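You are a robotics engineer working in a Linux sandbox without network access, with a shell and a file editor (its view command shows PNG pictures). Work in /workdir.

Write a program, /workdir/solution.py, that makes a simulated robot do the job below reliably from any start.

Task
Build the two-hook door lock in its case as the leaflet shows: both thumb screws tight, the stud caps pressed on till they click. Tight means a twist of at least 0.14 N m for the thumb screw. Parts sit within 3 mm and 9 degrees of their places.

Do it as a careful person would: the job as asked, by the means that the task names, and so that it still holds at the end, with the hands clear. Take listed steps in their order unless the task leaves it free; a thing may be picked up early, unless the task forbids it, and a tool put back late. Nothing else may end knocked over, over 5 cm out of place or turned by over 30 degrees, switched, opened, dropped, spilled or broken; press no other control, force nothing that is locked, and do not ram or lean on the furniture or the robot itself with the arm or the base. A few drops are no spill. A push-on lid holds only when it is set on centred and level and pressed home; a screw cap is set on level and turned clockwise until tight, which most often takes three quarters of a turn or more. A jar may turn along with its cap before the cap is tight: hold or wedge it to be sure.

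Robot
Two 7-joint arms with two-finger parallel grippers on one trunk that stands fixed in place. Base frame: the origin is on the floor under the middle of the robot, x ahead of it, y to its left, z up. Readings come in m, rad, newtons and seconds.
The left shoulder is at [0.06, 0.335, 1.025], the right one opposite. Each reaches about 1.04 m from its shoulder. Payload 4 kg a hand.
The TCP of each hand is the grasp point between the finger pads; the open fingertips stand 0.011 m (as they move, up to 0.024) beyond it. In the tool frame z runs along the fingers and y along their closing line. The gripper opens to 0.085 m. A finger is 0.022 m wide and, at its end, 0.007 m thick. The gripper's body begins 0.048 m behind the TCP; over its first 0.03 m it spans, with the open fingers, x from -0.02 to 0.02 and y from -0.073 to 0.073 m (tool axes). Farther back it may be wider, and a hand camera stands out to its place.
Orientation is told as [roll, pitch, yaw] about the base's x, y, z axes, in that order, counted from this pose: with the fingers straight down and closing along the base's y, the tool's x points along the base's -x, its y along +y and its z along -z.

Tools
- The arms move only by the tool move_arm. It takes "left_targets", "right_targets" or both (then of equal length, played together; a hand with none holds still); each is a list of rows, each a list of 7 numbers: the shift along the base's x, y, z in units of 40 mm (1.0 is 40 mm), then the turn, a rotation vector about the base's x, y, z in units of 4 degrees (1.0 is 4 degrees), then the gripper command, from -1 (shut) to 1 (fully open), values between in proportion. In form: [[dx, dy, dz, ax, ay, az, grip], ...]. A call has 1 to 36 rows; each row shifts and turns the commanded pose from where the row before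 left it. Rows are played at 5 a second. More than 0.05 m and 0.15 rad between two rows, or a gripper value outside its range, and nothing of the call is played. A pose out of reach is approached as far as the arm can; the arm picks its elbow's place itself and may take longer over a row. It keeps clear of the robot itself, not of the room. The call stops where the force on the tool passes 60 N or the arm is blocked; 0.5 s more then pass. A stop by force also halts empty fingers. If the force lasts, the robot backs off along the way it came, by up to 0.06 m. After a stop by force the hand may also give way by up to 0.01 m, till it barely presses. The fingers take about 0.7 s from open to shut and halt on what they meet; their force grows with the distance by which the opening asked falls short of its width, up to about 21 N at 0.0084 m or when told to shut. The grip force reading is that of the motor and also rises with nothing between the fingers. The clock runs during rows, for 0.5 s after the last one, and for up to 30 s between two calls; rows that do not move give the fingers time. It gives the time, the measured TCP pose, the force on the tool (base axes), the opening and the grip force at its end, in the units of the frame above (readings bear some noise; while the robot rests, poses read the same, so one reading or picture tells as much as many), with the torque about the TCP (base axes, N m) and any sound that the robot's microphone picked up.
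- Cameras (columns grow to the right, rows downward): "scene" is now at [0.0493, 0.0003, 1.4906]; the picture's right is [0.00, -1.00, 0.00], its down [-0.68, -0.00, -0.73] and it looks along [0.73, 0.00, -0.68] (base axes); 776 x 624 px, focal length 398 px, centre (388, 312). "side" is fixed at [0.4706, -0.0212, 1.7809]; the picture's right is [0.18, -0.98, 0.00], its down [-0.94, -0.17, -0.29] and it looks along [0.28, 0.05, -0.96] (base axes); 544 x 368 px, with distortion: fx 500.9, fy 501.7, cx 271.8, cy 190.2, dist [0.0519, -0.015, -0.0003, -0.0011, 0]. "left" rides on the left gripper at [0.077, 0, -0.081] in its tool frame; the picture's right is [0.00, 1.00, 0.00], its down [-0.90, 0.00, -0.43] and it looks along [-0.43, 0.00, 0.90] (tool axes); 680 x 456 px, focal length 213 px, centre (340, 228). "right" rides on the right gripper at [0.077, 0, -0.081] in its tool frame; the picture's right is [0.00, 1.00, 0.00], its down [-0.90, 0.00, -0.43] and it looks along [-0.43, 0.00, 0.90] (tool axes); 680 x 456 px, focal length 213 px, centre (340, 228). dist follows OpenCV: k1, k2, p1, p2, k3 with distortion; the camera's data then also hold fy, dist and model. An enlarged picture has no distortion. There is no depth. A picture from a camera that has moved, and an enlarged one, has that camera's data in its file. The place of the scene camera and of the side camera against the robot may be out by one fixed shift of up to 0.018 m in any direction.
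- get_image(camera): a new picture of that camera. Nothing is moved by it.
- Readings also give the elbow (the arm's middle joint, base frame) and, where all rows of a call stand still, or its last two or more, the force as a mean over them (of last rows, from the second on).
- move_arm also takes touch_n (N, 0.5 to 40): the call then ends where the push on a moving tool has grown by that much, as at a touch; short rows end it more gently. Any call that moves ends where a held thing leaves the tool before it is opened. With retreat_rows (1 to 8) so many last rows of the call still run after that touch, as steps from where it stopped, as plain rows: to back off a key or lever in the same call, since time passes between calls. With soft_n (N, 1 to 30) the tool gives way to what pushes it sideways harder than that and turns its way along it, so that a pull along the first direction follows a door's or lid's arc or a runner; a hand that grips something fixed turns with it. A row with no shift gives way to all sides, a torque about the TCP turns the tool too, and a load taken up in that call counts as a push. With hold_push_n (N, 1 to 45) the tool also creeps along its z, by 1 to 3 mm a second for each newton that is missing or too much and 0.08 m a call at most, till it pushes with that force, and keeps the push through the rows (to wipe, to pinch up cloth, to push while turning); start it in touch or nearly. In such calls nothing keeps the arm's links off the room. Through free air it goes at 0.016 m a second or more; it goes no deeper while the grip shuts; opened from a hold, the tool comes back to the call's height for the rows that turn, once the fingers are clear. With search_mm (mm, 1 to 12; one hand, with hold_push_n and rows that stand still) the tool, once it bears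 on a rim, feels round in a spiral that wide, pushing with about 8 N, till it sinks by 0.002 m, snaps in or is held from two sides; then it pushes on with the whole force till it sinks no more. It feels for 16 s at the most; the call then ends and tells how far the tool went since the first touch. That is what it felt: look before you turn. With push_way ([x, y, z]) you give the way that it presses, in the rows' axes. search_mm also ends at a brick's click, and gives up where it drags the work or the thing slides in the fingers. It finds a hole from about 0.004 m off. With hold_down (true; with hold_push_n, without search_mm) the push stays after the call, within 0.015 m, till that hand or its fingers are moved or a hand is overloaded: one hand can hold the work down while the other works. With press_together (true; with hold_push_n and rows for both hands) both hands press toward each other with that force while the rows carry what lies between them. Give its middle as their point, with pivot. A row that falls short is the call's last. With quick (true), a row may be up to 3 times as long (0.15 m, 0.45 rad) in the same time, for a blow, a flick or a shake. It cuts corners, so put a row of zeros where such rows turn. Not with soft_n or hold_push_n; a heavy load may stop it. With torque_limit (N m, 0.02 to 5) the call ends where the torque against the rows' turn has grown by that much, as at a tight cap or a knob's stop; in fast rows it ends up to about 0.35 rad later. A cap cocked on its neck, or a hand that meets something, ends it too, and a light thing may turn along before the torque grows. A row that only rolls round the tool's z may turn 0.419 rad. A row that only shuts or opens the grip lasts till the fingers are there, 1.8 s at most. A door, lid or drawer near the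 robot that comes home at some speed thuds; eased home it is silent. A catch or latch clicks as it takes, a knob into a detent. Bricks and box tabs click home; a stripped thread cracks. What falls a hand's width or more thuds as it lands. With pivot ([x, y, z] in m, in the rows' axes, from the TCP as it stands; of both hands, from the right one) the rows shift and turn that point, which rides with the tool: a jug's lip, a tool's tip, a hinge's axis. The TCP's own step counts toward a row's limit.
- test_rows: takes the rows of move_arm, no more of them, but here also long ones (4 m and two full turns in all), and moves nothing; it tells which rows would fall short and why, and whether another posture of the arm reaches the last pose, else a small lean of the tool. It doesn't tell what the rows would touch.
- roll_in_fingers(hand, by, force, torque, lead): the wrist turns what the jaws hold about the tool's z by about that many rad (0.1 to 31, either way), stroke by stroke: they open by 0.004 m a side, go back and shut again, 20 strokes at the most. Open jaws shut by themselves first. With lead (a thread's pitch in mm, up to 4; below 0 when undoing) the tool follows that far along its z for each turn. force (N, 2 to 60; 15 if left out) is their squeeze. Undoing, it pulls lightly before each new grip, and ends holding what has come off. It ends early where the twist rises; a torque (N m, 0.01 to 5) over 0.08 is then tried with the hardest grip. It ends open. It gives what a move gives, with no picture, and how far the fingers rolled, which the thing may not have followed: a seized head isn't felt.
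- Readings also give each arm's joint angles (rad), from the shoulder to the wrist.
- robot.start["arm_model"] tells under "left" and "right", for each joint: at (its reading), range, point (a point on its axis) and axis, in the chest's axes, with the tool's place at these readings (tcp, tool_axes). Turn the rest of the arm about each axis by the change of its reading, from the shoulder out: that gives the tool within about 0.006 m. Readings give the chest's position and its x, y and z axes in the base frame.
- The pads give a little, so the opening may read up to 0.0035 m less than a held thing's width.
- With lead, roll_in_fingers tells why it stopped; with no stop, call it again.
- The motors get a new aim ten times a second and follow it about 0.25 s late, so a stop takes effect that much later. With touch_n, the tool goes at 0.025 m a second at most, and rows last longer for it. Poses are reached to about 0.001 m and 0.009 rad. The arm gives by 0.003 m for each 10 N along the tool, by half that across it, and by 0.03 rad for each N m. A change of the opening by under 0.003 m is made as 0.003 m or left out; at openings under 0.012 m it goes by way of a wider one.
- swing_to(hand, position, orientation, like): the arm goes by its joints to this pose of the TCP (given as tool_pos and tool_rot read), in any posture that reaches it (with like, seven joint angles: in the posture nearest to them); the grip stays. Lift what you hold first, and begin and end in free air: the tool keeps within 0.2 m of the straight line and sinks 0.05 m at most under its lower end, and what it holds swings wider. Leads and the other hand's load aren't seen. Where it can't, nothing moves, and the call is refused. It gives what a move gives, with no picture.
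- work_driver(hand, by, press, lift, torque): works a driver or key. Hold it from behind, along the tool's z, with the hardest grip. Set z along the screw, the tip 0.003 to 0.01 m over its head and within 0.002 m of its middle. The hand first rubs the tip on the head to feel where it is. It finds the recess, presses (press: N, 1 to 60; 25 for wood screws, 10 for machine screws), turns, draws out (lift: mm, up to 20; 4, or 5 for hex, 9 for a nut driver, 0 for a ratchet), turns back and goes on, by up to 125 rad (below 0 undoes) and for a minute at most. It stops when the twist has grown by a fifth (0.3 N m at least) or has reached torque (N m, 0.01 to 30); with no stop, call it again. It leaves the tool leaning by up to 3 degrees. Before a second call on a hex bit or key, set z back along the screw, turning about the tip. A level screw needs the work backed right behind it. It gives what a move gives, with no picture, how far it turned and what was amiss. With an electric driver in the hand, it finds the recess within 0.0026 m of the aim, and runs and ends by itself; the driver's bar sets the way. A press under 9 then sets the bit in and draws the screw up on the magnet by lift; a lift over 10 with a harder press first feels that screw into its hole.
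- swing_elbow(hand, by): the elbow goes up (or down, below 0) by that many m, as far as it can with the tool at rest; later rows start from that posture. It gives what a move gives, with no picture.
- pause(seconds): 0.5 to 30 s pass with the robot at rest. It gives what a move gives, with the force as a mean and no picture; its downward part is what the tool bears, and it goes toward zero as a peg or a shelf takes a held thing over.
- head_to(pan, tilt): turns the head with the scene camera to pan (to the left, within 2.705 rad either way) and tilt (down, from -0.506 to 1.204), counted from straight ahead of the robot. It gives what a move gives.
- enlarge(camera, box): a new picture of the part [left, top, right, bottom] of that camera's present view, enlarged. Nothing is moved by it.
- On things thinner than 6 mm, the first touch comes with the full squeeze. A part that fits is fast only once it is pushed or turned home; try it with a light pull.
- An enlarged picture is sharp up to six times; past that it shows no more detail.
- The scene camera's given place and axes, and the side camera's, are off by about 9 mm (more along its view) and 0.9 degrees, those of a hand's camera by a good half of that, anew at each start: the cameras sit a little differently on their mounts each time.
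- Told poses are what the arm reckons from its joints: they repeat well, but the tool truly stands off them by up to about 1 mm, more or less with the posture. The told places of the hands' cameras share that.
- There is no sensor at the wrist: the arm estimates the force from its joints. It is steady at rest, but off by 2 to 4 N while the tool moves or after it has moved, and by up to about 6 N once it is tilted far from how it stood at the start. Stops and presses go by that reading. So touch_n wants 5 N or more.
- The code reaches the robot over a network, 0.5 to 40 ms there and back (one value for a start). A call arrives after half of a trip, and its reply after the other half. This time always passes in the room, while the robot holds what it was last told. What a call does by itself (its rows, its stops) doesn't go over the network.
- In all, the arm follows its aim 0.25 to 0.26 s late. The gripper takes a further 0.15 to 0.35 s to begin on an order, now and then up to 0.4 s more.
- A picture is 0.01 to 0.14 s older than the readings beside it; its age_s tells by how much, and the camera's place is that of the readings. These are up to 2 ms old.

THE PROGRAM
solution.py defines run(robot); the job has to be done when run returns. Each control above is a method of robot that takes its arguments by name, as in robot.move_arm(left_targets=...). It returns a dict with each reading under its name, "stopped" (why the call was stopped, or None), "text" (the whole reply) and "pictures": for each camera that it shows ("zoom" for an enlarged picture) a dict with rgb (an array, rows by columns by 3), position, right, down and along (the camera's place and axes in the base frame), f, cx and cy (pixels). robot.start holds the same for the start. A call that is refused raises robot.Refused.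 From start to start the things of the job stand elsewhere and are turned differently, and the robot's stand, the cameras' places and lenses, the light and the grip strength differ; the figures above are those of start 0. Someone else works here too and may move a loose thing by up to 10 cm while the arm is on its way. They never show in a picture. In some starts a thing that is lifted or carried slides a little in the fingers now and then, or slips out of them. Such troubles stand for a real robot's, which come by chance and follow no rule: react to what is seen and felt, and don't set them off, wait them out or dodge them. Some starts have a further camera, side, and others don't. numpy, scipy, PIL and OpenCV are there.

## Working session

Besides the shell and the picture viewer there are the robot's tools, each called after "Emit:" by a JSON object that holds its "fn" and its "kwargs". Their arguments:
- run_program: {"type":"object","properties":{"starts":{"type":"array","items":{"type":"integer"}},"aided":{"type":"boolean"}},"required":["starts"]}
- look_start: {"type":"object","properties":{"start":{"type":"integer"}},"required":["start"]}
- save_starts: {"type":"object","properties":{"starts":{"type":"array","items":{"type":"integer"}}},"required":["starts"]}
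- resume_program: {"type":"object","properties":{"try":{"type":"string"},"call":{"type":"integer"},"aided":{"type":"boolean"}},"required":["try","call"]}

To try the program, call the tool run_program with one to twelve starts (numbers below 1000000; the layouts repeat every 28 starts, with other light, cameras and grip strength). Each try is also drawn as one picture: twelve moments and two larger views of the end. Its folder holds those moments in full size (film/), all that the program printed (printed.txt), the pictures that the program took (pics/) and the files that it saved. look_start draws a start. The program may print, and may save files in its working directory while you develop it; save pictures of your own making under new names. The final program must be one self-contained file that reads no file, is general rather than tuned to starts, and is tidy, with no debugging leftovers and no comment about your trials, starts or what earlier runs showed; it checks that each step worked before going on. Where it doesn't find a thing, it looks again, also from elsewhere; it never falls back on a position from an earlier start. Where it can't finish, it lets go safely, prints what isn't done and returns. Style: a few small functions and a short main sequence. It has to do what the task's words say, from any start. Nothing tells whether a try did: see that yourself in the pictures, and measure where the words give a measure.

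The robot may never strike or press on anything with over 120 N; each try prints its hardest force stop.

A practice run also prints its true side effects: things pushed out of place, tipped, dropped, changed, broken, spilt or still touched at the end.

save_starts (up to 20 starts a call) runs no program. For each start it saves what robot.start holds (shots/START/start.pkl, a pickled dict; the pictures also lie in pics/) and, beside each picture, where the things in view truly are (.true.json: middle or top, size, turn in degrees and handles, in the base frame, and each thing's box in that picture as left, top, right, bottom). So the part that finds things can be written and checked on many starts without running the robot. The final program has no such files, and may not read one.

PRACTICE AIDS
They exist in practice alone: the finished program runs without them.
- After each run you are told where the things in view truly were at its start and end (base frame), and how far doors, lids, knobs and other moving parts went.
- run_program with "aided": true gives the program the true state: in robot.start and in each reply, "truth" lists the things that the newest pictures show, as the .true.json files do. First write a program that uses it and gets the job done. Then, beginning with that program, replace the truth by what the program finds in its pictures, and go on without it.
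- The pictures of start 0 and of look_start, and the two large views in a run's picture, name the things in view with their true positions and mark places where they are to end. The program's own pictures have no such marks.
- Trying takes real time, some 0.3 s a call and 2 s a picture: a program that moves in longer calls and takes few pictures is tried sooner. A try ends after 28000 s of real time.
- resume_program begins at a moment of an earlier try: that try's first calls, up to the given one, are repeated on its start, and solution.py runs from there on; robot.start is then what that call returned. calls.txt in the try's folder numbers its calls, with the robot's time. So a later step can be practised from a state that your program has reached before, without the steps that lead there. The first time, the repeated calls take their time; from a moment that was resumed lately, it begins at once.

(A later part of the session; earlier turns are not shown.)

```bash
cd /workdir && cat src/60_bench.py
```

```text
# ---------------------------------------------------------------- looking at things and moving them

OUTLOOKS = ((660, 110, 370), (705, 190, 420), (620, 40, 300))
TURNING_LANE = (580.0, 660.0)
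# The likely shifts and turns of a held part in the tool's axes: gripped firmly, after a slide, after a long one.
SLIDES = (((0.7, 0.3, 0.2), (0.3, 0.3, 1)), ((3, 0.3, 3), (0.5, 6, 2)), ((6, 0.3, 6), (0.5, 15, 4)))


@dataclass
class Load:
    """A held thing, its pose in the tool's frame, and the width at which it is gripped."""
    thing: Thing
    held: np.ndarray
    width: float


def missing(things):
    return [kind for kind in KINDS.values() for _ in range(kind.count - sum(thing.kind is kind for thing in things))]


def other_rests(thing):
    """All the ways in which a thing might lie on the table where it is."""
    kind, middle = thing.kind, thing.middle
    return [pose((*middle[:2], TABLE), yaw) @ pose(apply(rest, kind.shape.middle) * (-1, -1, 0)) @ rest
            for rest in kind.rests for yaw in kind.yaws(rest, 20)]


def credit(shape, found, view):
    """The evidence for a fit, of which little is left where the table shows inside its outline."""
    bareness = contour(shape, found.pose, view).bareness(0.5, 70) if found.evidence > 0 else 1.0
    return found.evidence * (1 - bareness) ** 6 * marking(shape, found.pose, view)


def fit_held(shape, guess, pinch, view, doubt):
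    """The fit of a held part; a slide is believed where it suits the view better by doubt. A long part may also swivel."""
    def swivelled(angle):
        T = pose(pinch[:3, 3], rot=turn(angle * guess[:3, 2])) @ pose(-pinch[:3, 3]) @ guess
        for wide in (1.0, 0.4):
            rival = fit(shape, T, wide * freedom(T, (4, 1, 8), (4, 8, 5), pinch), [view])
            T = rival.pose
        return rival

    fits = [fit(shape, guess, freedom(guess, shifts, turns, pinch), [view]) for shifts, turns in SLIDES]
    found = fits[np.argmax([rival.support - k * doubt for k, rival in enumerate(fits)])]
    if found.support < 0.7 and shape.radius > 30:
        rival = best_fit(map(swivelled, range(-40, 41, 8)))
        return rival if rival.support > found.support + 0.1 else found
    return found


def locate_in_hand(hand, doubt=0.08):
    """Finds how a held thing sits in the fingers."""
    load = hand.load
    if abs(hand.opening - load.width) > 3:
        hand.load = Load(load.thing, load.held, hand.opening) if hand.opening > 2 else None
        raise Trouble(f"the {load.thing.kind.name} slipped in the fingers")
    shape, guess = load.thing.kind.shape, hand.tool @ load.held
    view, pinch = hand.look(apply(guess, shape.corners)), hand.tool @ pose((0, 0, fingertip(load.width) - 5))
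    load.held = inv(hand.tool) @ fit_held(shape, guess, pinch, view, doubt).pose


class Bench:
    """The two hands, the table, the known things on it, the site of the lock, and of each kind the one handled last."""

    def __init__(self, robot):
        self.hands = [Hand(robot, "left", 1), Hand(robot, "right", -1)]
        self.things, self.table, self.site, self.handled, self.surveys = [], None, None, {}, 0

    @property
    def lock(self):
        return [thing for thing in self.things if thing.seat is not None]

    @property
    def loose(self):
        return [thing for thing in self.things if thing.seat is None]

    def whole_lock(self):
        """The lock as far as it is built, as one thing."""
        kind = Kind("lock", 1, "grey", 360)
        kind.shape = Assembly([(thing.kind.shape, inv(self.site) @ thing.pose) for thing in self.lock])
        return Thing(kind, self.site)

    def vacancies(self, kind):
        """Where the seats are that still wait for parts of a kind."""
        seats = [self.site @ pose(seat) for name, *seat in LEAFLET if name == kind.name]
        return seats[sum(thing.kind is kind for thing in self.lock):]

    def note_lock_at(self, place, yaw):
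        site = pose((*place[:2], TABLE), yaw)
        for thing in self.lock:
            thing.pose = site @ inv(self.site) @ thing.pose
        self.site = site

    def obstacles(self, *but):
        return np.concatenate([thing.skin for thing in self.things if thing not in but] + [self.table.backdrop])

    def neighbours(self, thing):
        return [other.body for other in self.things if other is not thing and
                norm(other.middle - thing.middle) < other.kind.shape.radius + thing.kind.shape.radius + 20]

    def overlapping(self, thing):
        """The other things that reach over or under a thing."""
        return [other for other in self.things
                if other is not thing and cdist(thing.skin[::3, :2], other.skin[::3, :2]).min() < 2]

    def taken(self, but=None):
        """Clouds of points on the other things and on the lock's site."""
        site = [] if self.site is None else [apply(self.site, SITE)]
        return [thing.skin for thing in self.things if thing is not but] + site

    def free_spots(self, kind, rests, but=None, most=2000):
        """Where a kind may be set down in any of some rests, and a cost for each spot."""
        groups = [clear_spots(self.table, kind, rest, self.taken(but), most) for rest in rests]
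        return map(np.concatenate, zip(*groups))

    def use(self, hand):
        """Gets the other hand out of the way."""
        for other in self.hands:
            if other is not hand and norm(offset(other.tool, other.home)[:3]) > 20:
                self.travel(other, other.home)
        return hand

    def travel(self, hand, goal, *onward):
        """Takes a hand and its load over everything to a goal, turning well off the leaflet, and straight on from there."""
        change = hand.stance(goal) - hand.stance(hand.tool)
        if norm(change[:2]) < 8 and norm(change[3:]) < 5:
            return hand.move(raised(goal, max(0, -change[2])), goal, *onward)
        load = [apply(hand.load.held, hand.load.thing.kind.shape.corners)] if hand.load else []
        corners = np.concatenate([*load, *(list(itertools.product(*box.T)) for box in gripper_boxes(hand.opening))])
        ceiling = 12 + max([TABLE + 45] + [thing.corners[:, 2].max() for thing in self.things])

        def over(T, near=0.0, far=np.inf, spare=0.0):
            lift = max(0, ceiling + spare - apply(T, corners)[:, 2].min())
            return pose((np.clip(T[0, 3], near, far) - T[0, 3], 0, lift)) @ T

        near, far = TURNING_LANE
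        if abs(hand.wrist_turn(goal) - hand.wrist_turn(hand.tool)) > 40:
            upright = over(tool_pose(*hand.stance(hand.tool)[:4]), near, far, 0 if hand.load else 40)
            hand.move(over(hand.tool), over(hand.tool, far=far), upright)
            hand.swing(hand.tool[:3, 3], hand.wrist_turn(goal))
        hand.move(over(hand.tool), over(hand.tool, far=far), over(goal, far=far), over(goal), goal, *onward)

    def view_from(self, hand, x, y, height):
        """A wide view down from a place over the table."""
        self.use(hand).asked = FULLY_OPEN
        hand.relevel(-hand.level)
        tool = tool_pose(0, 0, 0, 180, 15)
        self.travel(hand, pose((x, y, TABLE + height) - apply(tool, hand.mount[:3, 3])) @ tool)
        return hand.overlook()

    def scan_table(self):
        """Views of the whole table, from other places each time."""
        x, *sides = OUTLOOKS[self.surveys % len(OUTLOOKS)]
        self.surveys += 1
        return [Scan(self.view_from(hand, x, y * hand.sign, 360)) for hand in self.hands for y in sides]

    def take_stock(self, scans):
        """Brings the list of things up to date from the scans, and gives those that are new in it."""
        lock = self.lock
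        whole = [self.whole_lock()] if lock else []
        known = [thing for thing in whole + self.loose
                 if thing.perched or thing.kind.name in ("rack", "stand") or still_there(thing, scans, self.things)]
        wanted = [thing.kind for thing in whole if thing not in known] + missing(lock + known)
        table = self.table and Table(scans, self.things, self.table)
        found = find_things(scans, wanted, known, table) if wanted else []
        for thing, old in itertools.product(found, self.loose):
            if thing.kind is old.kind and thing.upright and old.upright and norm(thing.middle - old.middle) < 5:
                thing.fallen = old.fallen
        self.things = lock + [thing for thing in known + found if thing.kind.name in KINDS]
        for thing in found:
            if thing.kind.name == "lock" and norm(thing.pose[:, 3] - self.site[:, 3]) < 120:
                self.note_lock_at(thing.pose[:, 3], bearing(thing.pose[:, 0]))
        self.table = Table(scans, self.things, table)
        for hand in self.hands:
            hand.bound = max(OWN_HALF_WIDTH, self.table.half_width(hand.sign) - 60)
        return found

    def recall(self, earlier):
        """Takes things that were not seen again to be where they were, as a fallen part may hide them."""
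        last = list(self.handled.values())[-1:]
        for old in earlier:
            near = [thing.kind for thing in self.things if norm(thing.middle - old.middle) < 20]
            if old.kind in missing(self.things) and old.kind not in near and old not in last:
                old.fallen = True
                self.things.append(old)

    def survey(self, afresh=False):
        """Looks over the table till every thing is found, and takes a close look at those that have moved.

        A lost part, which may lie on others, comes first, and is also searched for where it was last and in the lock.
        Each round asks for less evidence."""
        if afresh:
            self.things = self.lock
        for rigour, sides in ((1.0, ()), (0.7, (70, -70)), (0.35, ())):
            earlier, found = self.loose, self.take_stock(self.scan_table())
            for kind in dict.fromkeys([*reversed(self.handled), *KINDS.values()]):
                self.recall(earlier)
                for thing in found:
                    if thing.kind is kind and thing.fallen and kind.grips:
                        self.examine(thing, rigour)
                if kind in self.handled:
                    for spot in [apply(self.site, side * X) for side in sides] or [self.handled[kind].middle]:
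                        if kind in missing(self.things):
                            self.search_near(kind, spot, rigour)
            if not missing(self.things):
                return

    def examine(self, thing, rigour):
        """Sees from close by how a thing lies that may have fallen. If it is not there it is forgotten."""
        plan = not self.overlapping(thing) and best_plan(self.hands, thing, [thing.pose], [0], self.obstacles(thing))
        if not plan or self.locate(self.approach(thing, plan), thing) < 0.15 + 0.3 * rigour:
            self.things.remove(thing)
            self.search_near(thing.kind, thing.middle, rigour, [thing.pose])

    def search_near(self, kind, spot, rigour, guesses=()):
        """Looks from three sides for a part that may have fallen onto or between other things near a spot."""
        hand, (x, y) = self.hands[int(spot[1] < 0)], np.clip(spot[:2], (575, -420), (720, 420))
        views = [self.view_from(hand, x + ahead, y + aside, 230) for ahead, aside in ((-35, -55), (-35, 55), (45, 0))]
        if self.lock:
            lock = self.whole_lock()
            found = fit(*lock.body, freedom(lock.pose, (2, 2, 0), (0, 0, 1.5)), views)
            if found.support > 0.42:
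                self.note_lock_at(found.pose[:, 3], bearing(found.pose[:, 0]))
            guesses = [*guesses, *self.vacancies(kind)]
        found, gain = search(kind, spot[:2], views, self.things, guesses)
        if gain > 11 * rigour * kind.shape.radius and self.table.bears(apply(found, kind.shape.middle)):
            thing = Thing(kind, kind.settled(found), fallen=True)
            if self.overlapping(thing) or norm(apply(found, kind.shape.corners) - thing.corners, axis=1).max() > 4:
                thing.pose, thing.perched = found, True
            self.things.append(thing)

    def locate(self, hand, thing):
        """Finds a thing again from close by, however it lies if it may have fallen, and tells how well that fits."""
        def near(guess):
            turns = (2 * aloft, 2 * aloft, 1.5 if shape.radius > 60 and not doubtful else 5)
            sinking = 3 if racked else 1.3 * thing.perched
            middle = pose(apply(guess, shape.middle))
            return fit(shape, guess, freedom(guess, (2.5, 2.5, sinking), turns, middle), [view], others)

        shape, others = thing.kind.shape, self.neighbours(thing)
        racked, doubtful = thing.kind.name in RACKED and not thing.perched, thing.fallen and not thing.perched
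        aloft, view = racked or thing.perched, hand.look(thing.corners, 20 if doubtful else 12)
        yaws = range(0, 180, 15) if thing.kind.name == "cylinder" and thing.upright else (0,)
        found = best_fit(near(thing.pose @ pose(yaw=yaw)) for yaw in yaws)
        if doubtful:
            rival = max(map(near, other_rests(thing)), key=lambda rival: credit(shape, rival, view))
            found = rival if credit(shape, rival, view) > max(1.0, 1.1 * credit(shape, found, view)) else found
        off_rack = racked and found.pose[2, 3] < TABLE + 3.5
        thing.pose = pose((*found.pose[:2, 3], TABLE), bearing(found.pose[:, 0])) if off_rack else found.pose
        return found.support

    def locate_lock(self, hand, seat, others=()):
        """Finds the lock again, and the hand's height over it, as they are at a seat."""
        lock, focus = self.whole_lock(), seat[:3, 3]
        view = hand.look(lock.corners, 5)
        for wide, least in ((1, 0.42), (3, 0.3)):
            found = fit(*lock.body, freedom(lock.pose, (2 * wide, 2 * wide, 1), (0.3, 0.3, wide)), [view], others)
            if found.support > least:
                there, yaw = apply(found.pose, focus), bearing(found.pose[:, 0])
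                hand.relevel(TABLE + focus[2] - there[2])
                return self.note_lock_at(there - turn((0, 0, yaw)) @ focus, yaw)
        raise Trouble("the lock is not where it was")

    def approach(self, thing, plan, close=False):
        """Brings a plan's hand, with open fingers, to where it sees its grasp, or on along the fingers to just over it."""
        self.use(plan.hand).asked = min(FULLY_OPEN, plan.opening)
        grasp = thing.pose @ plan.tool
        self.travel(plan.hand, raised(short_of(grasp, 38), 7), *[short_of(grasp, 10)] * close)
        return plan.hand

    def reach_down(self, hand, grasp, deeper=0.0):
        """Lowers the open fingers to a grasp, and deeper if they can, and tells whether they got there.

        Where the table is near and within their reach they touch it first, which gives the true height."""
        hand.trim(short_of(grasp, 10), (0.6, 0.6, 2, 0.6, 0.6, 0.8))
        gap, inward = tip_height(grasp, hand.opening), np.r_[7 * grasp[:3, 2], 0, 0, 0]
        rest = hand.tool[2, 3] + inward[2] - grasp[2, 3]
        if gap > 14 or overreach(raised(grasp, -gap), gripper_boxes(hand.opening), self.obstacles(), 0.5) > -2:
            return not hand.feel(rest + deeper, 3, inward) or hand.tool[2, 3] < grasp[2, 3] + 1.5
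        touched = hand.feel(rest + gap + 9, 2, inward)
        error = tip_height(hand.tool, hand.opening)
        if not touched or error > 2.5:
            return False
        hand.relevel(-error)
        return not hand.play([np.r_[Z * max(gap - deeper, 1), 0, 0, 0], STILL])

    def grip(self, thing, plan):
        """Grips a thing from just over it and lifts it. A hold that fails is liked less from then on."""
        hand, grasp, width = plan.hand, thing.pose @ plan.tool, plan.hold.grip.width
        reached = self.reach_down(hand, grasp, 2.0 * thing.perched)
        self.things.remove(thing)
        if reached:
            hand.open_to(0)
        if abs(hand.opening - width) > 2.5:
            plan.hold.cost += 3
            raise Trouble(f"the fingers did not close on the {thing.kind.name}")
        thing.perched = False
        hand.load = Load(thing, pose((inv(hand.tool) @ grasp)[:3, 3] * (1, 0, 1)) @ inv(plan.tool), width)
        hand.move(raised(hand.tool, 36), stride=12)

    def pick(self, thing, goals, extra):
        """Looks at a thing from close by and takes it up so that it can go to one of the goals."""
        self.handled.pop(thing.kind, None)
        self.handled[thing.kind], up = thing, thing.pose[2, :3]
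        plan = best_plan(self.hands, thing, goals, extra, self.obstacles(thing))
        if plan is None:
            self.pull_out(thing)
            raise Trouble(f"the {thing.kind.name} could not be taken as it lay")
        hand = self.approach(thing, plan)
        if self.locate(hand, thing) < (0.2 if thing.upright else 0.1):
            self.things.remove(thing)
        if thing not in self.things or up @ thing.pose[2, :3] < 0.9:
            raise Trouble(f"the {thing.kind.name} is not as it was")
        plan = best_plan([hand], thing, goals, extra, self.obstacles(thing)) or plan
        self.approach(thing, plan, close=True)
        self.grip(thing, plan)
        return plan

    def pull_out(self, thing):
        """Takes a part anyhow, though it may turn in the fingers, and lays it on a free spot, to be found anew.

        Where it can, it turns the part towards upright."""
        rough = self.handled[thing.kind] = as_it_lies(thing)
        upright = turn_vector(righting(thing.pose[:3, 2]))
        rests = [rough.kind.grounded(turn(share * upright)) for share in (0, 0.5, 1)]
        spots, extra = self.free_spots(rough.kind, rests, thing, 400)
        extra += spots[:, 0, 3] / 40 + arccos((spots @ inv(rough.pose) @ thing.pose)[:, 2, 2]) / 8
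        plan = best_plan(self.hands, rough, spots, extra, self.obstacles(thing))
        if plan is None:
            raise Trouble(f"no hand can take the {thing.kind.name}")
        hand, goal = self.approach(rough, plan, close=True), spots[plan.goal] @ plan.tool
        if self.reach_down(hand, rough.pose @ plan.tool, 2.0 * thing.perched):
            hand.open_to(plan.hold.grip.width)
            hand.close_in()
        self.things.remove(thing)
        if hand.opening > 2 and not hand.asked:
            hand.load = Load(rough, inv(plan.tool), hand.opening)
            hand.move(raised(hand.tool, 36), stride=12)
            self.travel(hand, raised(goal, 40))
            hand.feel(44)
            hand.load = None
            hand.open_to(plan.opening)
        hand.let_go()

    def lower(self, hand, spot):
        """Lowers a held thing onto a spot till it touches, and tells by how much it misses the spot then."""
        load = hand.load
        self.travel(hand, raised(spot, 45) @ inv(load.held))
        locate_in_hand(hand)
        goal = spot @ inv(load.held)
        goal = raised(goal, max(0, -tip_height(goal, load.width)))
        hand.move(raised(goal, 12), stride=15)
        hand.feel(17)
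        return (hand.tool - goal)[:3, 3]

    def set_down(self, hand, spot):
        """Sets a held thing down on the table. A long one may sag, and touch early."""
        thing, miss = hand.load.thing, self.lower(hand, spot)
        if miss[2] > 3 + thing.kind.shape.radius / 18:
            self.table.top[self.table.cells(thing.skin)] = False
            raise Trouble(f"something is in the way of the {thing.kind.name}")
        thing.pose = thing.kind.settled(pose(miss * (1, 1, 0)) @ spot)
        self.things.append(thing)
        hand.let_go()

    def shift(self, thing, spots, extra):
        """Takes a thing to one of some spots on the table."""
        plan = self.pick(thing, spots, extra)
        self.set_down(plan.hand, spots[plan.goal])

    def stopovers(self, thing, goal):
        lock = np.concatenate([other.skin for other in self.lock] + [self.table.backdrop])
        return stopovers(self.hands, self.table, thing, self.taken(thing), goal, lock)

    def put_aside(self, thing):
        """Takes a loose part to a free spot from which it can go to its seat later, or the case to its site."""
        seats = self.vacancies(thing.kind)
        self.shift(thing, *(self.stopovers(thing, seats[0]) if seats else ([self.site], [0])))

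    def make_room(self, thing):
        """Puts the nearest loose part aside if such parts keep the hands from a thing, and tells whether it did."""
        gaps = {other: cdist(other.skin[::5], thing.skin[::5]).min() for other in self.loose
                if other is not thing and other.kind.grips}
        near = [other for other in gaps if gaps[other] < 70]
        crowded = near and best_plan(self.hands, thing, [thing.pose], [0], self.obstacles(thing, *near))
        if crowded:
            self.put_aside(min(near, key=gaps.get))
        return crowded

    def unstack(self):
        """Puts aside what has fallen onto the lock or onto other parts, the topmost first."""
        for thing in sorted(self.loose, key=lambda thing: -thing.skin[:, 2].mean()) if self.handled else ():
            if thing.perched and any(other.kind.grips for other in self.overlapping(thing)):
                self.put_aside(thing)

    def free_hands(self):
        """Sets down what a hand still holds, to be found anew, and lifts the hands off the work."""
        for hand in self.hands:
            if hand.load:
                kind, grasp = hand.load.thing.kind, inv(hand.load.held)
                spots, costs = self.free_spots(kind, kind.rests)
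                costs += np.minimum(hand.strain(spots @ grasp), 50) + norm((spots - hand.tool)[:, :2, 3], axis=1) / 100
                self.lower(hand, spots[np.argmin(costs + arccos(spots[:, 2, 2]) / 20)])
            if hand.load or hand.tool[2, 3] < TABLE + 100:
                hand.let_go()
```

```bash
cd /workdir && cat src/70_job.py
```

```text
# ---------------------------------------------------------------- the job

TRIES = 14
TIGHT_NM, LAST_TWIST_NM = 0.15, 0.25
# Where a part is aimed at each try, off its seat along the tool's x and y.
AIMS = ((0, 0), (0, 0), (1.5, 0), (-1.5, 0), (0, 1), (0, -1), (3, 0), (-3, 0))


def get_ready(bench):
    """Brings the arms into their working posture and gauges their cameras."""
    for hand in bench.hands:
        hand.swing(hand.home[:3, 3], hand.wrist_turn(hand.home))
    for hand in bench.hands:
        bench.use(hand).gauge_camera()


def named(things, name):
    found = [thing for thing in things if thing.kind.name == name]
    if not found:
        raise Trouble(f"the {name} was not found")
    return found


def set_up_case(bench):
    """Puts the case where both hands reach it well, after clearing that place."""
    case, = named(bench.things, "case")
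    sites, costs = site_costs(bench.hands, bench.table, case, bench.things)
    bench.site = sites[costs.argmin()]
    for thing in bench.loose:
        if thing is not case and thing.kind.grips and in_the_way(thing, bench.site) < 10:
            bench.put_aside(thing)
    if not np.allclose(bench.site, case.pose):
        bench.shift(case, [bench.site], [0])
    bench.site, case.seat = case.pose, np.eye(4)


def place_of(bench, kind, seat):
    """Where a seat is now, going by the part that it mates with."""
    mate, = named(bench.lock, MATES.get(kind.name, "case"))
    place = pose(mate.pose[:3, 3], bearing(mate.pose[:, 0])) @ inv(mate.seat) @ seat
    return raised(place, TABLE + seat[2, 3] - place[2, 3])


def fetch(bench, kind, goals):
    """Takes up a part for one of the goals, first standing it up or moving it where that makes for a better way."""
    def direct_cost(thing):
        plan = thing.upright and best_plan(bench.hands, thing, goals, [0] * len(goals), bench.obstacles(thing))
        return plan.cost if plan else np.inf

    thing = min(named(bench.loose, kind.name), key=direct_cost)
    for _ in range(4):
        direct = direct_cost(thing)
        if direct < 12:
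            break
        spots, extra = bench.stopovers(thing, goals[0])
        detour = best_plan(bench.hands, thing, spots, extra, bench.obstacles(thing))
        if detour and detour.cost + DETOUR / 2 < direct:
            bench.shift(thing, spots, extra)
        elif direct < np.inf or not bench.make_room(thing):
            break
    return thing, bench.pick(thing, goals, [0] * len(goals))


def press_home(hand, goal):
    """Presses on a held part that has met something, and tells whether it has entered its seat."""
    if hand.tool[2, 3] > goal[2, 3] + 0.7:
        hand.press(12)
    return hand.tool[2, 3] < goal[2, 3] + 4


def click_on(hand, place):
    """Presses the cap at a place with the shut fingertips, and tells whether it has clicked and not popped off since."""
    def clicked():
        return hand.heard.rfind("snap") > hand.heard.rfind("pop")

    over, opening = hand.tool, hand.asked
    touch = pose(apply(place, SHAPES["cap"].high * Z), rot=over[:3, :3]) @ pose((0, 0, -fingertip(0)))
    hand.open_to(0)
    hand.move(raised(touch, 12), stride=12)
    hand.feel(16)
    for force in (32, 42):
        if not clicked():
            hand.press(force)
    hand.move(raised(touch, 20), over, stride=12)
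    hand.open_to(opening)
    return clicked()


def insert(bench, hand, seat):
    """Lowers a held part into its seat and lets go. A cover hides the lock, so after a miss it is held aside to look."""
    load, kind, hand.heard = hand.load, hand.load.thing.kind, ""
    for k, aim in enumerate(AIMS):
        aside = 50 * (k > 0 and kind.name == "cover")
        bench.travel(hand, pose((-aside, 0, kind.entry + 25)) @ place_of(bench, kind, seat) @ inv(load.held))
        locate_in_hand(hand, 0.02 if k == 1 else 0.08)
        bench.locate_lock(hand, seat, [(kind.shape, hand.tool @ load.held)])
        goal = place_of(bench, kind, seat) @ inv(load.held) @ pose((*aim, 0))
        hand.move(*[raised(goal, kind.entry + 25)] * bool(aside), raised(goal, kind.entry + 4), stride=12)
        hand.trim(raised(goal, kind.entry + 4), (0.3, 0.3, 2, 0.4, 0.4, 0.2 if kind.shape.radius > 60 else 0.6))
        hand.feel(kind.entry + 8)
        if press_home(hand, goal):
            return hand.let_go()
        hand.move(raised(hand.tool, kind.entry + 12), stride=12)
    raise Trouble(f"the {kind.name} does not go in")


def inspect(bench, hand, thing, seat, depth=1.0):
    """Looks at a part in the lock, and gives its fit as it is and its pose if it is level and at its seat's height."""
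    thing.pose = place_of(bench, thing.kind, seat)
    bench.locate_lock(hand, seat, [thing.body] * (thing.seat is None))
    thing.pose = place_of(bench, thing.kind, seat)
    view, others = hand.look(thing.corners), bench.neighbours(thing)
    free = fit(*thing.body, freedom(thing.pose, (1, 1, depth), (1, 1, 2)), [view], others)
    return free, fit(*thing.body, freedom(thing.pose, (1, 1, 0), (0, 0, 2)), [view], others).pose


def fit_part(bench, name, *seat):
    """Puts a part into its seat and sees that it sits there."""
    kind = KINDS[name]
    seats = [pose(seat, yaw) for yaw in range(0, 360, kind.period)]
    thing, plan = fetch(bench, kind, [place_of(bench, kind, seat) for seat in seats])
    hand, seat = plan.hand, seats[plan.goal]
    for again, least in ((False, 0.4), (True, 0.2), (True, 0.2)):
        if again:
            bench.approach(thing, plan, close=True)
            bench.grip(thing, plan)
        insert(bench, hand, seat)
        home = name != "cap" or click_on(hand, place_of(bench, kind, seat))
        bench.things.append(thing)
        found, level = inspect(bench, hand, thing, seat)
        miss = offset(found.pose, thing.pose)
        if home and found.support > least and norm(miss[:2]) < 2.5 and abs(miss[2]) < 2.2 and norm(miss[3:]) < 6:
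            thing.pose, thing.seat = level, seat
            return
        if found.support > 0.4:
            thing.pose = found.pose
    raise Trouble(f"the {name} does not sit right")


def turn_till_tight(hand, travel):
    """Rolls a gripped screw in till it is tight, gives it a last hard twist, and tells whether it then stays tight.

    Between the rolls the open fingers follow the head down, by its travel at most."""
    def resists(by, torque):
        reply = hand.call("roll_in_fingers", hand=hand.side, by=by, torque=torque, lead=1.0)
        return "torque asked for" in (reply["stopped"] or "")

    start = hand.tool[2, 3]
    for rolls in range(1, 7):
        if resists(31, TIGHT_NM):
            resists(1, LAST_TWIST_NM)
            if resists(1, TIGHT_NM):
                return True
        hand.trim(raised(hand.tool, start - min(2 * rolls, travel) - hand.tool[2, 3]), (2, 2, 0.6, 2, 2, 2))
    return False


def tighten(bench, screw):
    """Grips a screw's head from straight above, turns it tight and sees that it has gone home."""
    head = screw.kind.grips[0]
    grasps = np.array([tool_pose(0, 0, head.heights[0] + 4 + fingertip(head.width), yaw) for yaw in range(0, 360, ROUND)])
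    costs = np.array([hand.strain(screw.pose @ grasps) for hand in bench.hands])
    k, g = np.unravel_index(costs.argmin(), costs.shape)
    hand, grasp = bench.use(bench.hands[k]), grasps[g]
    hand.asked = head.width + APPROACH
    bench.travel(hand, raised(screw.pose @ grasp, 45))
    bench.locate_lock(hand, screw.seat)
    goal = screw.pose @ grasp
    hand.move(raised(goal, 10), stride=12)
    if not bench.reach_down(hand, goal):
        raise Trouble("the fingers met something over the screw")
    hand.open_to(0)
    hand.press(6)
    hand.asked = head.width + APPROACH
    tight = turn_till_tight(hand, screw.pose[2, 3] - TABLE - TIGHT_SCREW_HEIGHT)
    hand.let_go()
    screw.seat = raised(screw.seat, TIGHT_SCREW_HEIGHT - screw.seat[2, 3])
    found, _ = inspect(bench, hand, screw, screw.seat, depth=2.0)
    short = found.pose[2, 3] - screw.pose[2, 3]
    if not tight or short > 2:
        screw.pose = raised(screw.pose, max(0, short))
        raise Trouble("the screw is not tight")


def tighten_screws(bench):
    for screw in named(bench.lock, "screw")[::-1]:
        tighten(bench, screw)


def withdraw(bench):
    bench.free_hands()
    bench.use(None)


def persist(bench, step, *arguments):
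    """Does a step, with a new look at the table after each failure, and tells whether it got done.

    At every fourth try it no longer trusts what it took the loose things for. It gives up on a trouble that stays."""
    troubles = []
    for attempt in range(TRIES):
        try:
            if attempt and bench.table:
                bench.free_hands()
                bench.survey(afresh=attempt % 4 == 0)
                bench.unstack()
            step(bench, *arguments)
            return True
        except (Trouble, ValueError, IndexError) as trouble:
            print(f"Trouble: {trouble}.")
            troubles.append(str(trouble))
            if troubles.count(troubles[-1]) > 7:
                break
    return False


def run(robot):
    bench = Bench(robot)
    steps = [("ready the hands", get_ready), ("find the parts", Bench.survey), ("set the case ready", set_up_case),
             *((f"fit the {part[0]}", fit_part, *part) for part in INSIDE), ("tighten the screws", tighten_screws),
             *((f"fit the {part[0]}", fit_part, *part) for part in OUTSIDE)]
    while steps and persist(bench, *steps[0][1:]):
        steps.pop(0)
    persist(bench, withdraw)
    print("Not done: " + ", ".join(step[0] for step in steps) + "." if steps else "The lock is built.")
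```

View /workdir/runs/031_start116/film.png

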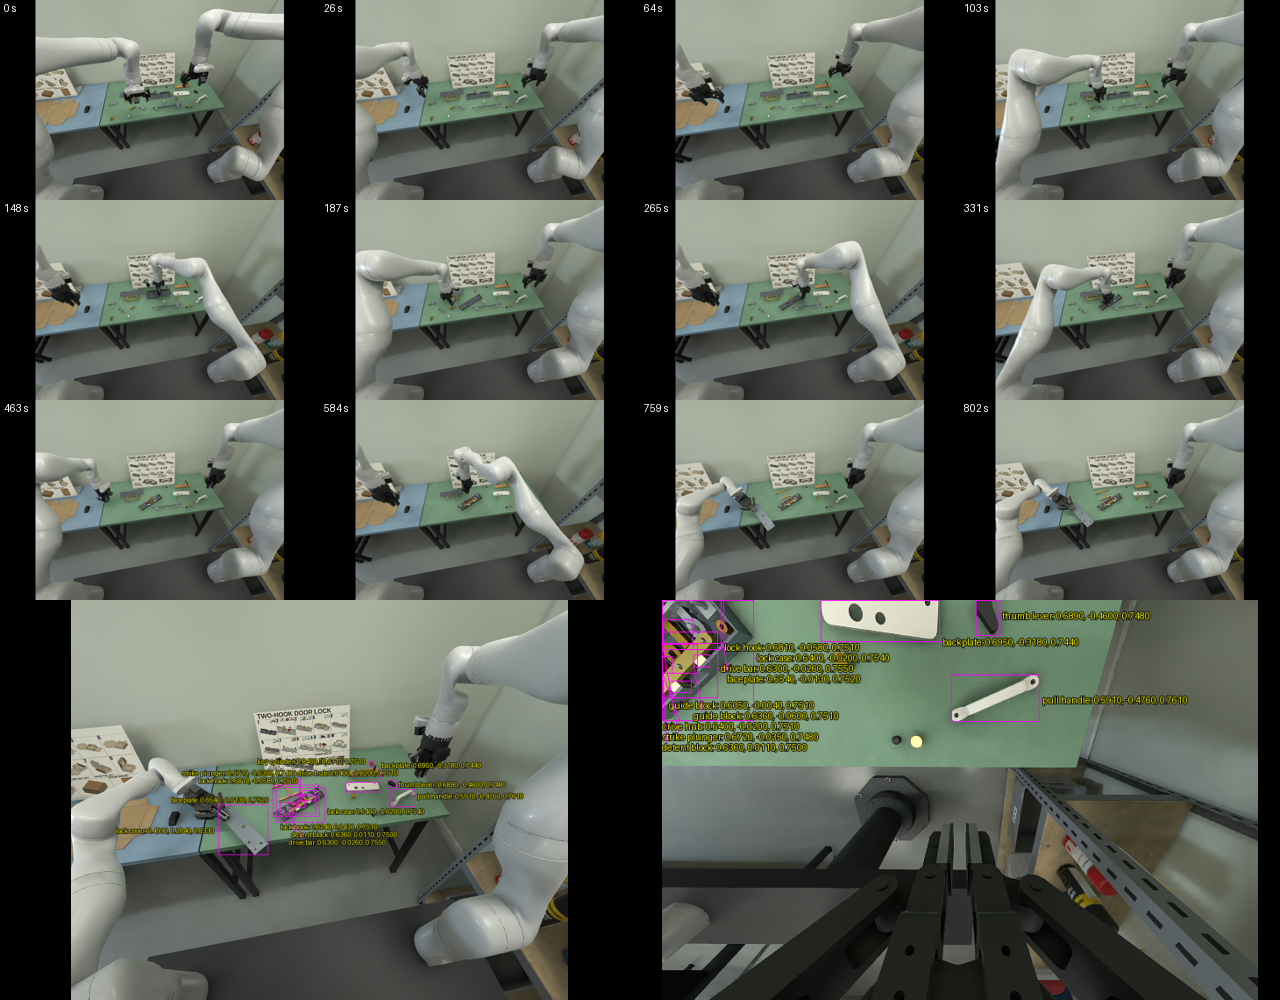

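View /workdir/runs/031_start124/film.png

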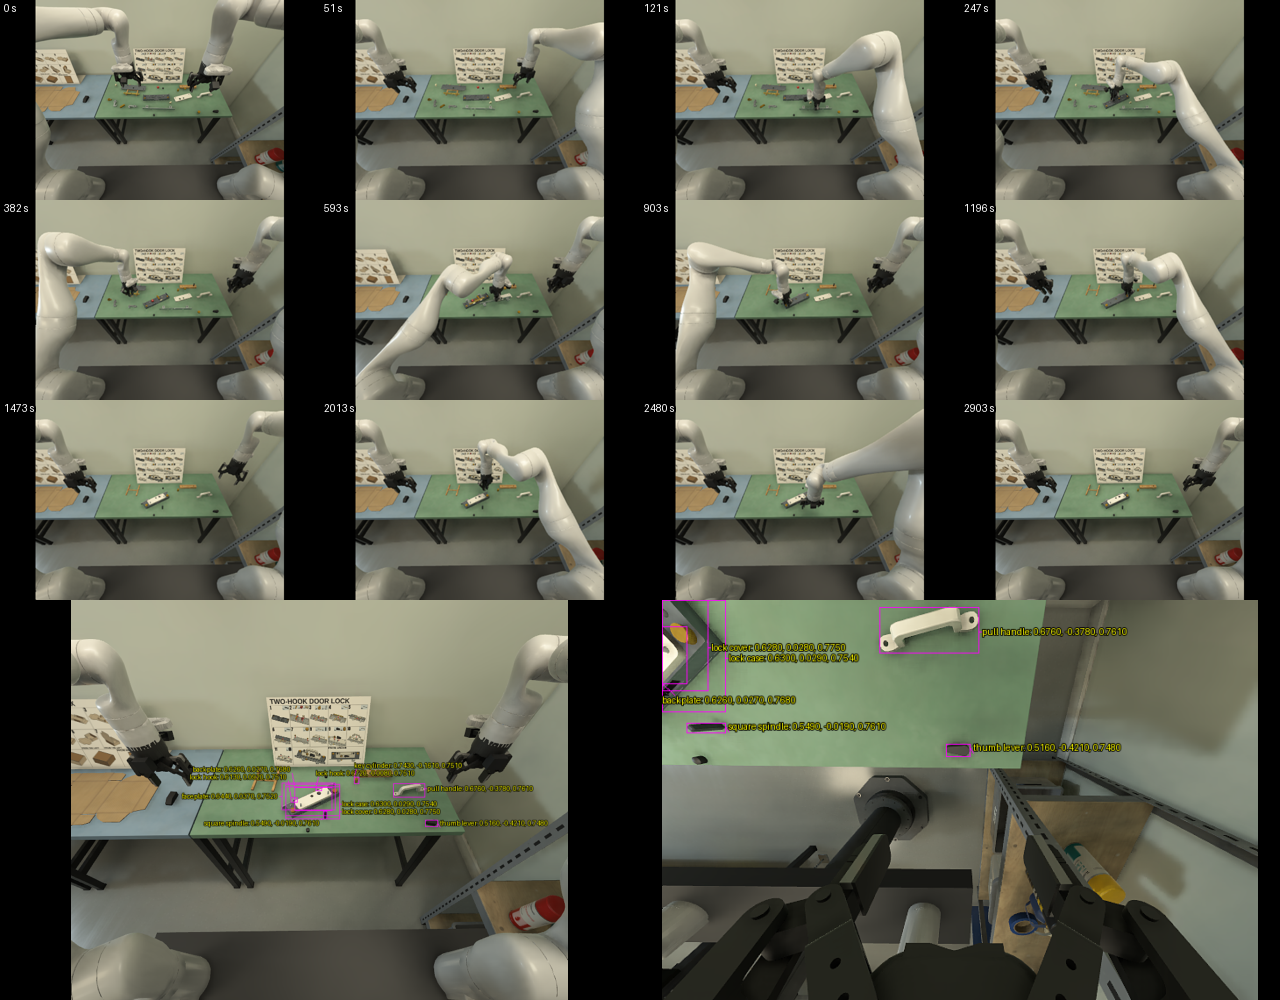

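View /workdir/runs/031_start113/film.png

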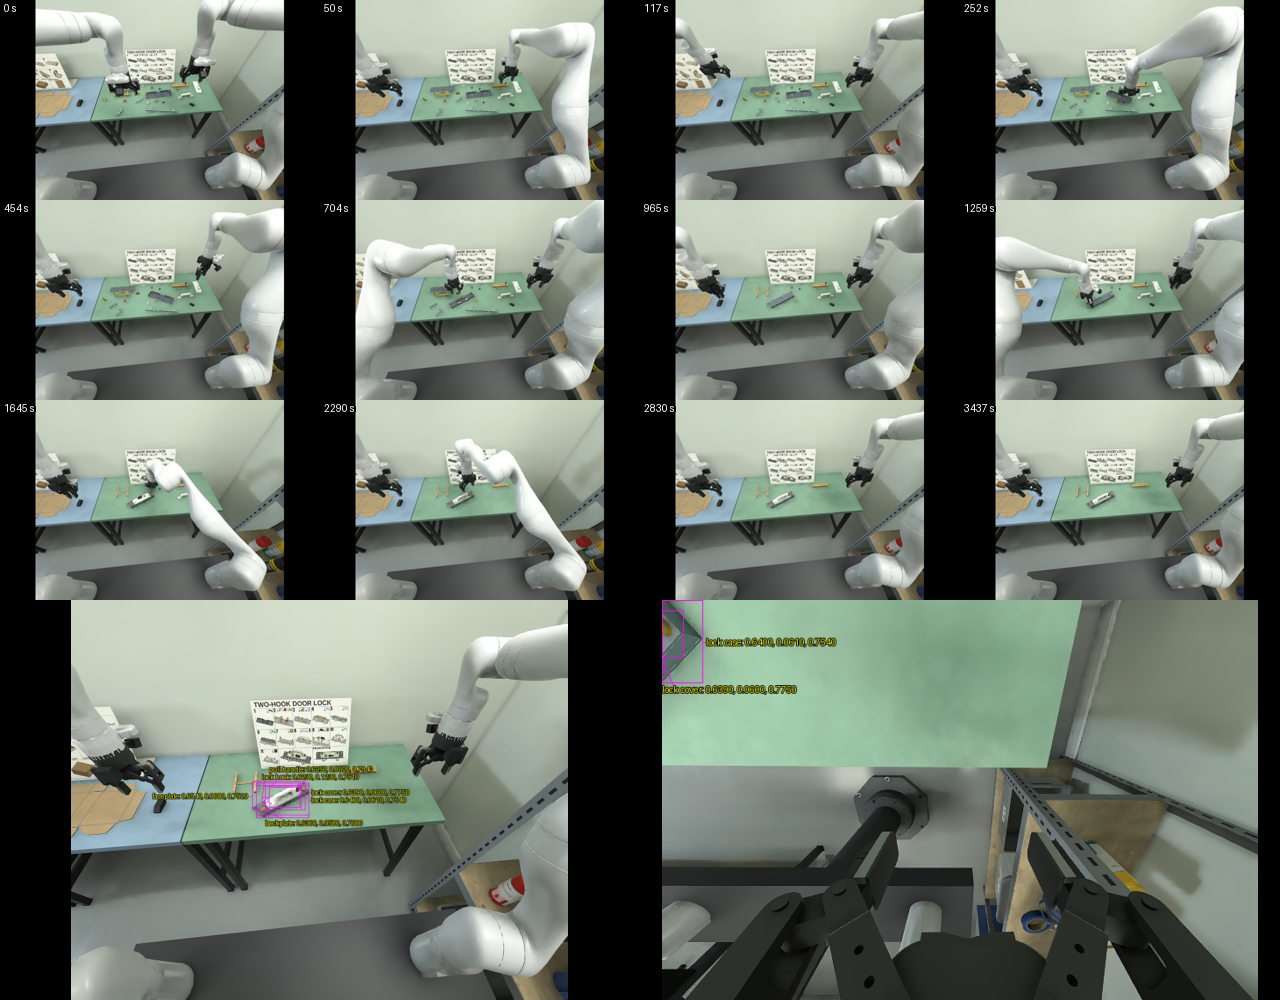

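View /workdir/runs/031_start120/film.png

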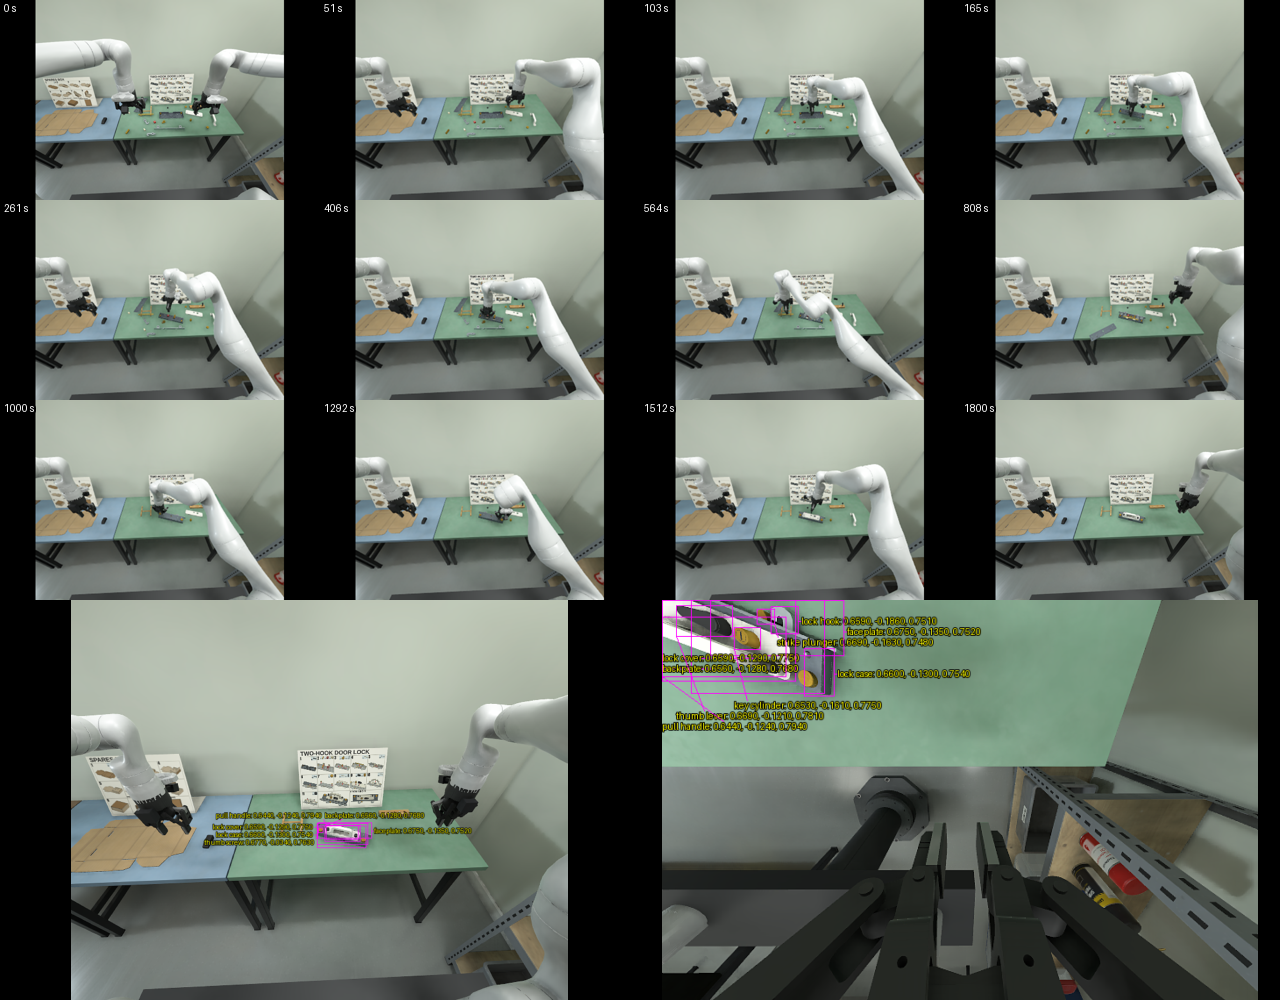

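```bash
cd /workdir; sed -n 325,372p runs/031_start116/calls.txt | tr '\n' ';'; echo; ls runs/031_start116/pics | grep png | tail -6; grep -n "screw" src/22_kinds.py src/20_parts.py | cut -c1-200; ls runs/031_start124/pics | grep -c png; ls runs/031_start113/pics | grep -c png; sed -n 100,147p src/22_kinds.py
```

```text
325 587.0 s move_arm;326 588.5 s move_arm;327 590.0 s move_arm;328 593.3 s swing_to;329 595.4 s move_arm;330 597.0 s move_arm;331 599.9 s move_arm;332 599.9 s enlarge;333 601.3 s move_arm;334 602.6 s move_arm;335 604.1 s move_arm;336 605.6 s move_arm;337 607.7 s move_arm;338 608.8 s move_arm;339 616.8 s swing_to;340 618.6 s move_arm;341 620.7 s move_arm;342 620.7 s enlarge;343 622.0 s enlarge;344 623.0 s move_arm;345 624.5 s move_arm;346 625.9 s move_arm;347 627.2 s move_arm;348 628.5 s move_arm;349 629.8 s move_arm;350 631.1 s move_arm;351 632.7 s move_arm;352 634.2 s move_arm;353 635.5 s move_arm;354 636.6 s move_arm;355 638.4 s move_arm;356 638.4 s enlarge;357 639.4 s enlarge;358 640.6 s move_arm;359 642.4 s swing_elbow;360 644.0 s move_arm;361 645.2 s swing_elbow;362 646.5 s move_arm;363 648.1 s move_arm;364 649.6 s move_arm;365 651.0 s move_arm;366 652.1 s move_arm;367 653.8 s move_arm;368 653.8 s enlarge;369 654.8 s enlarge;370 655.8 s move_arm;371 656.6 s swing_elbow;372 658.0 s move_arm;
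401_zoom.png
402_zoom.png
414_zoom.png
415_zoom.png
430_zoom.png
431_zoom.png
src/22_kinds.py:94:    Kind("screw", 2, "brass", ROUND, 8, (Grip(19.8, None, (-1, 1), (12, 21)),), (X, Z, (0.84, 0, -0.54))),
src/22_kinds.py:106:# The parts in the leaflet's order, before and after the screws are tightened, each with its seat in the case's frame.
src/22_kinds.py:109:          ("cover", 0, 2, 21), ("screw", -96, 17, 16.2), ("screw", 96, 17, 16.2)]
src/22_kinds.py:115:MATES = {"screw": "cover", "backplate": "cover", "spindle": "hub", "lever": "spindle", "cylinder": "backplate",
src/20_parts.py:95:    "screw": Shape(Solid(circle(9.9), 11.5, 22, top=(0.7, 0.7), foot=(0.7, 0.7)), Solid(circle(3), 0, 11.5, foot=(2, 1))),
901
987
    Kind("handle", 1, "pale", 180, 16,
         (Grip(14, 90, (-29, 29), (30, 41), 10), *(Grip(12.3, 0, (-6, 6), (9, 25), 14.5, (40.5 * s, 0), 9) for s in BOTH)),
         ((0, 1, 0.06),)),
    Kind("cap", 2, "black", ROUND, 8, (Grip(14, None, (-1, 1), (0, 10)),), (X, Z)),
    Kind("rack", 1, "brass", 180), Kind("stand", 1, "brass", 180))}

# The parts in the leaflet's order, before and after the screws are tightened, each with its seat in the case's frame.
INSIDE = [("plunger", -29, -20, 3), ("detent", 29, -10.5, 3), ("guide", -32, 24, 3), ("guide", 32, 24, 3),
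          ("hub", 0, -5, 3), ("hook", -58, -5, 3), ("hook", 58, -5, 3), ("bar", 0, 12, 12), ("faceplate", 0, -11, 3),
          ("cover", 0, 2, 21), ("screw", -96, 17, 16.2), ("screw", 96, 17, 16.2)]
OUTSIDE = [("backplate", 0, 5, 24), ("spindle", 0, -5, 3), ("lever", 0, -5, 33), ("cylinder", -32, -3, 24),
           ("handle", 0, 18, 33), ("cap", -62, 18, 41), ("cap", 62, 18, 41)]
LEAFLET = INSIDE + OUTSIDE
TIGHT_SCREW_HEIGHT = 12.0
# What a part goes onto or into, where that is not the case.
MATES = {"screw": "cover", "backplate": "cover", "spindle": "hub", "lever": "spindle", "cylinder": "backplate",
         "handle": "cover", "cap": "cover"}


@dataclass(eq=False)
class Thing:
    """A part where it is in the base frame, its seat once it is in the lock, whether it may have had a fall,
    and whether that has left it on top of others."""
    kind: Kind
    pose: np.ndarray
    seat: np.ndarray = None
    fallen: bool = False
    perched: bool = False

    @property
    def body(self):
        return self.kind.shape, self.pose

    @property
    def middle(self):
        return apply(self.pose, self.kind.shape.middle)

    @property
    def corners(self):
        return apply(self.pose, self.kind.shape.corners)

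    @property
    def skin(self):
        return apply(self.pose, self.kind.shape.skin)

    @property
    def upright(self):
        return self.pose[2, 2] > 0.98
```

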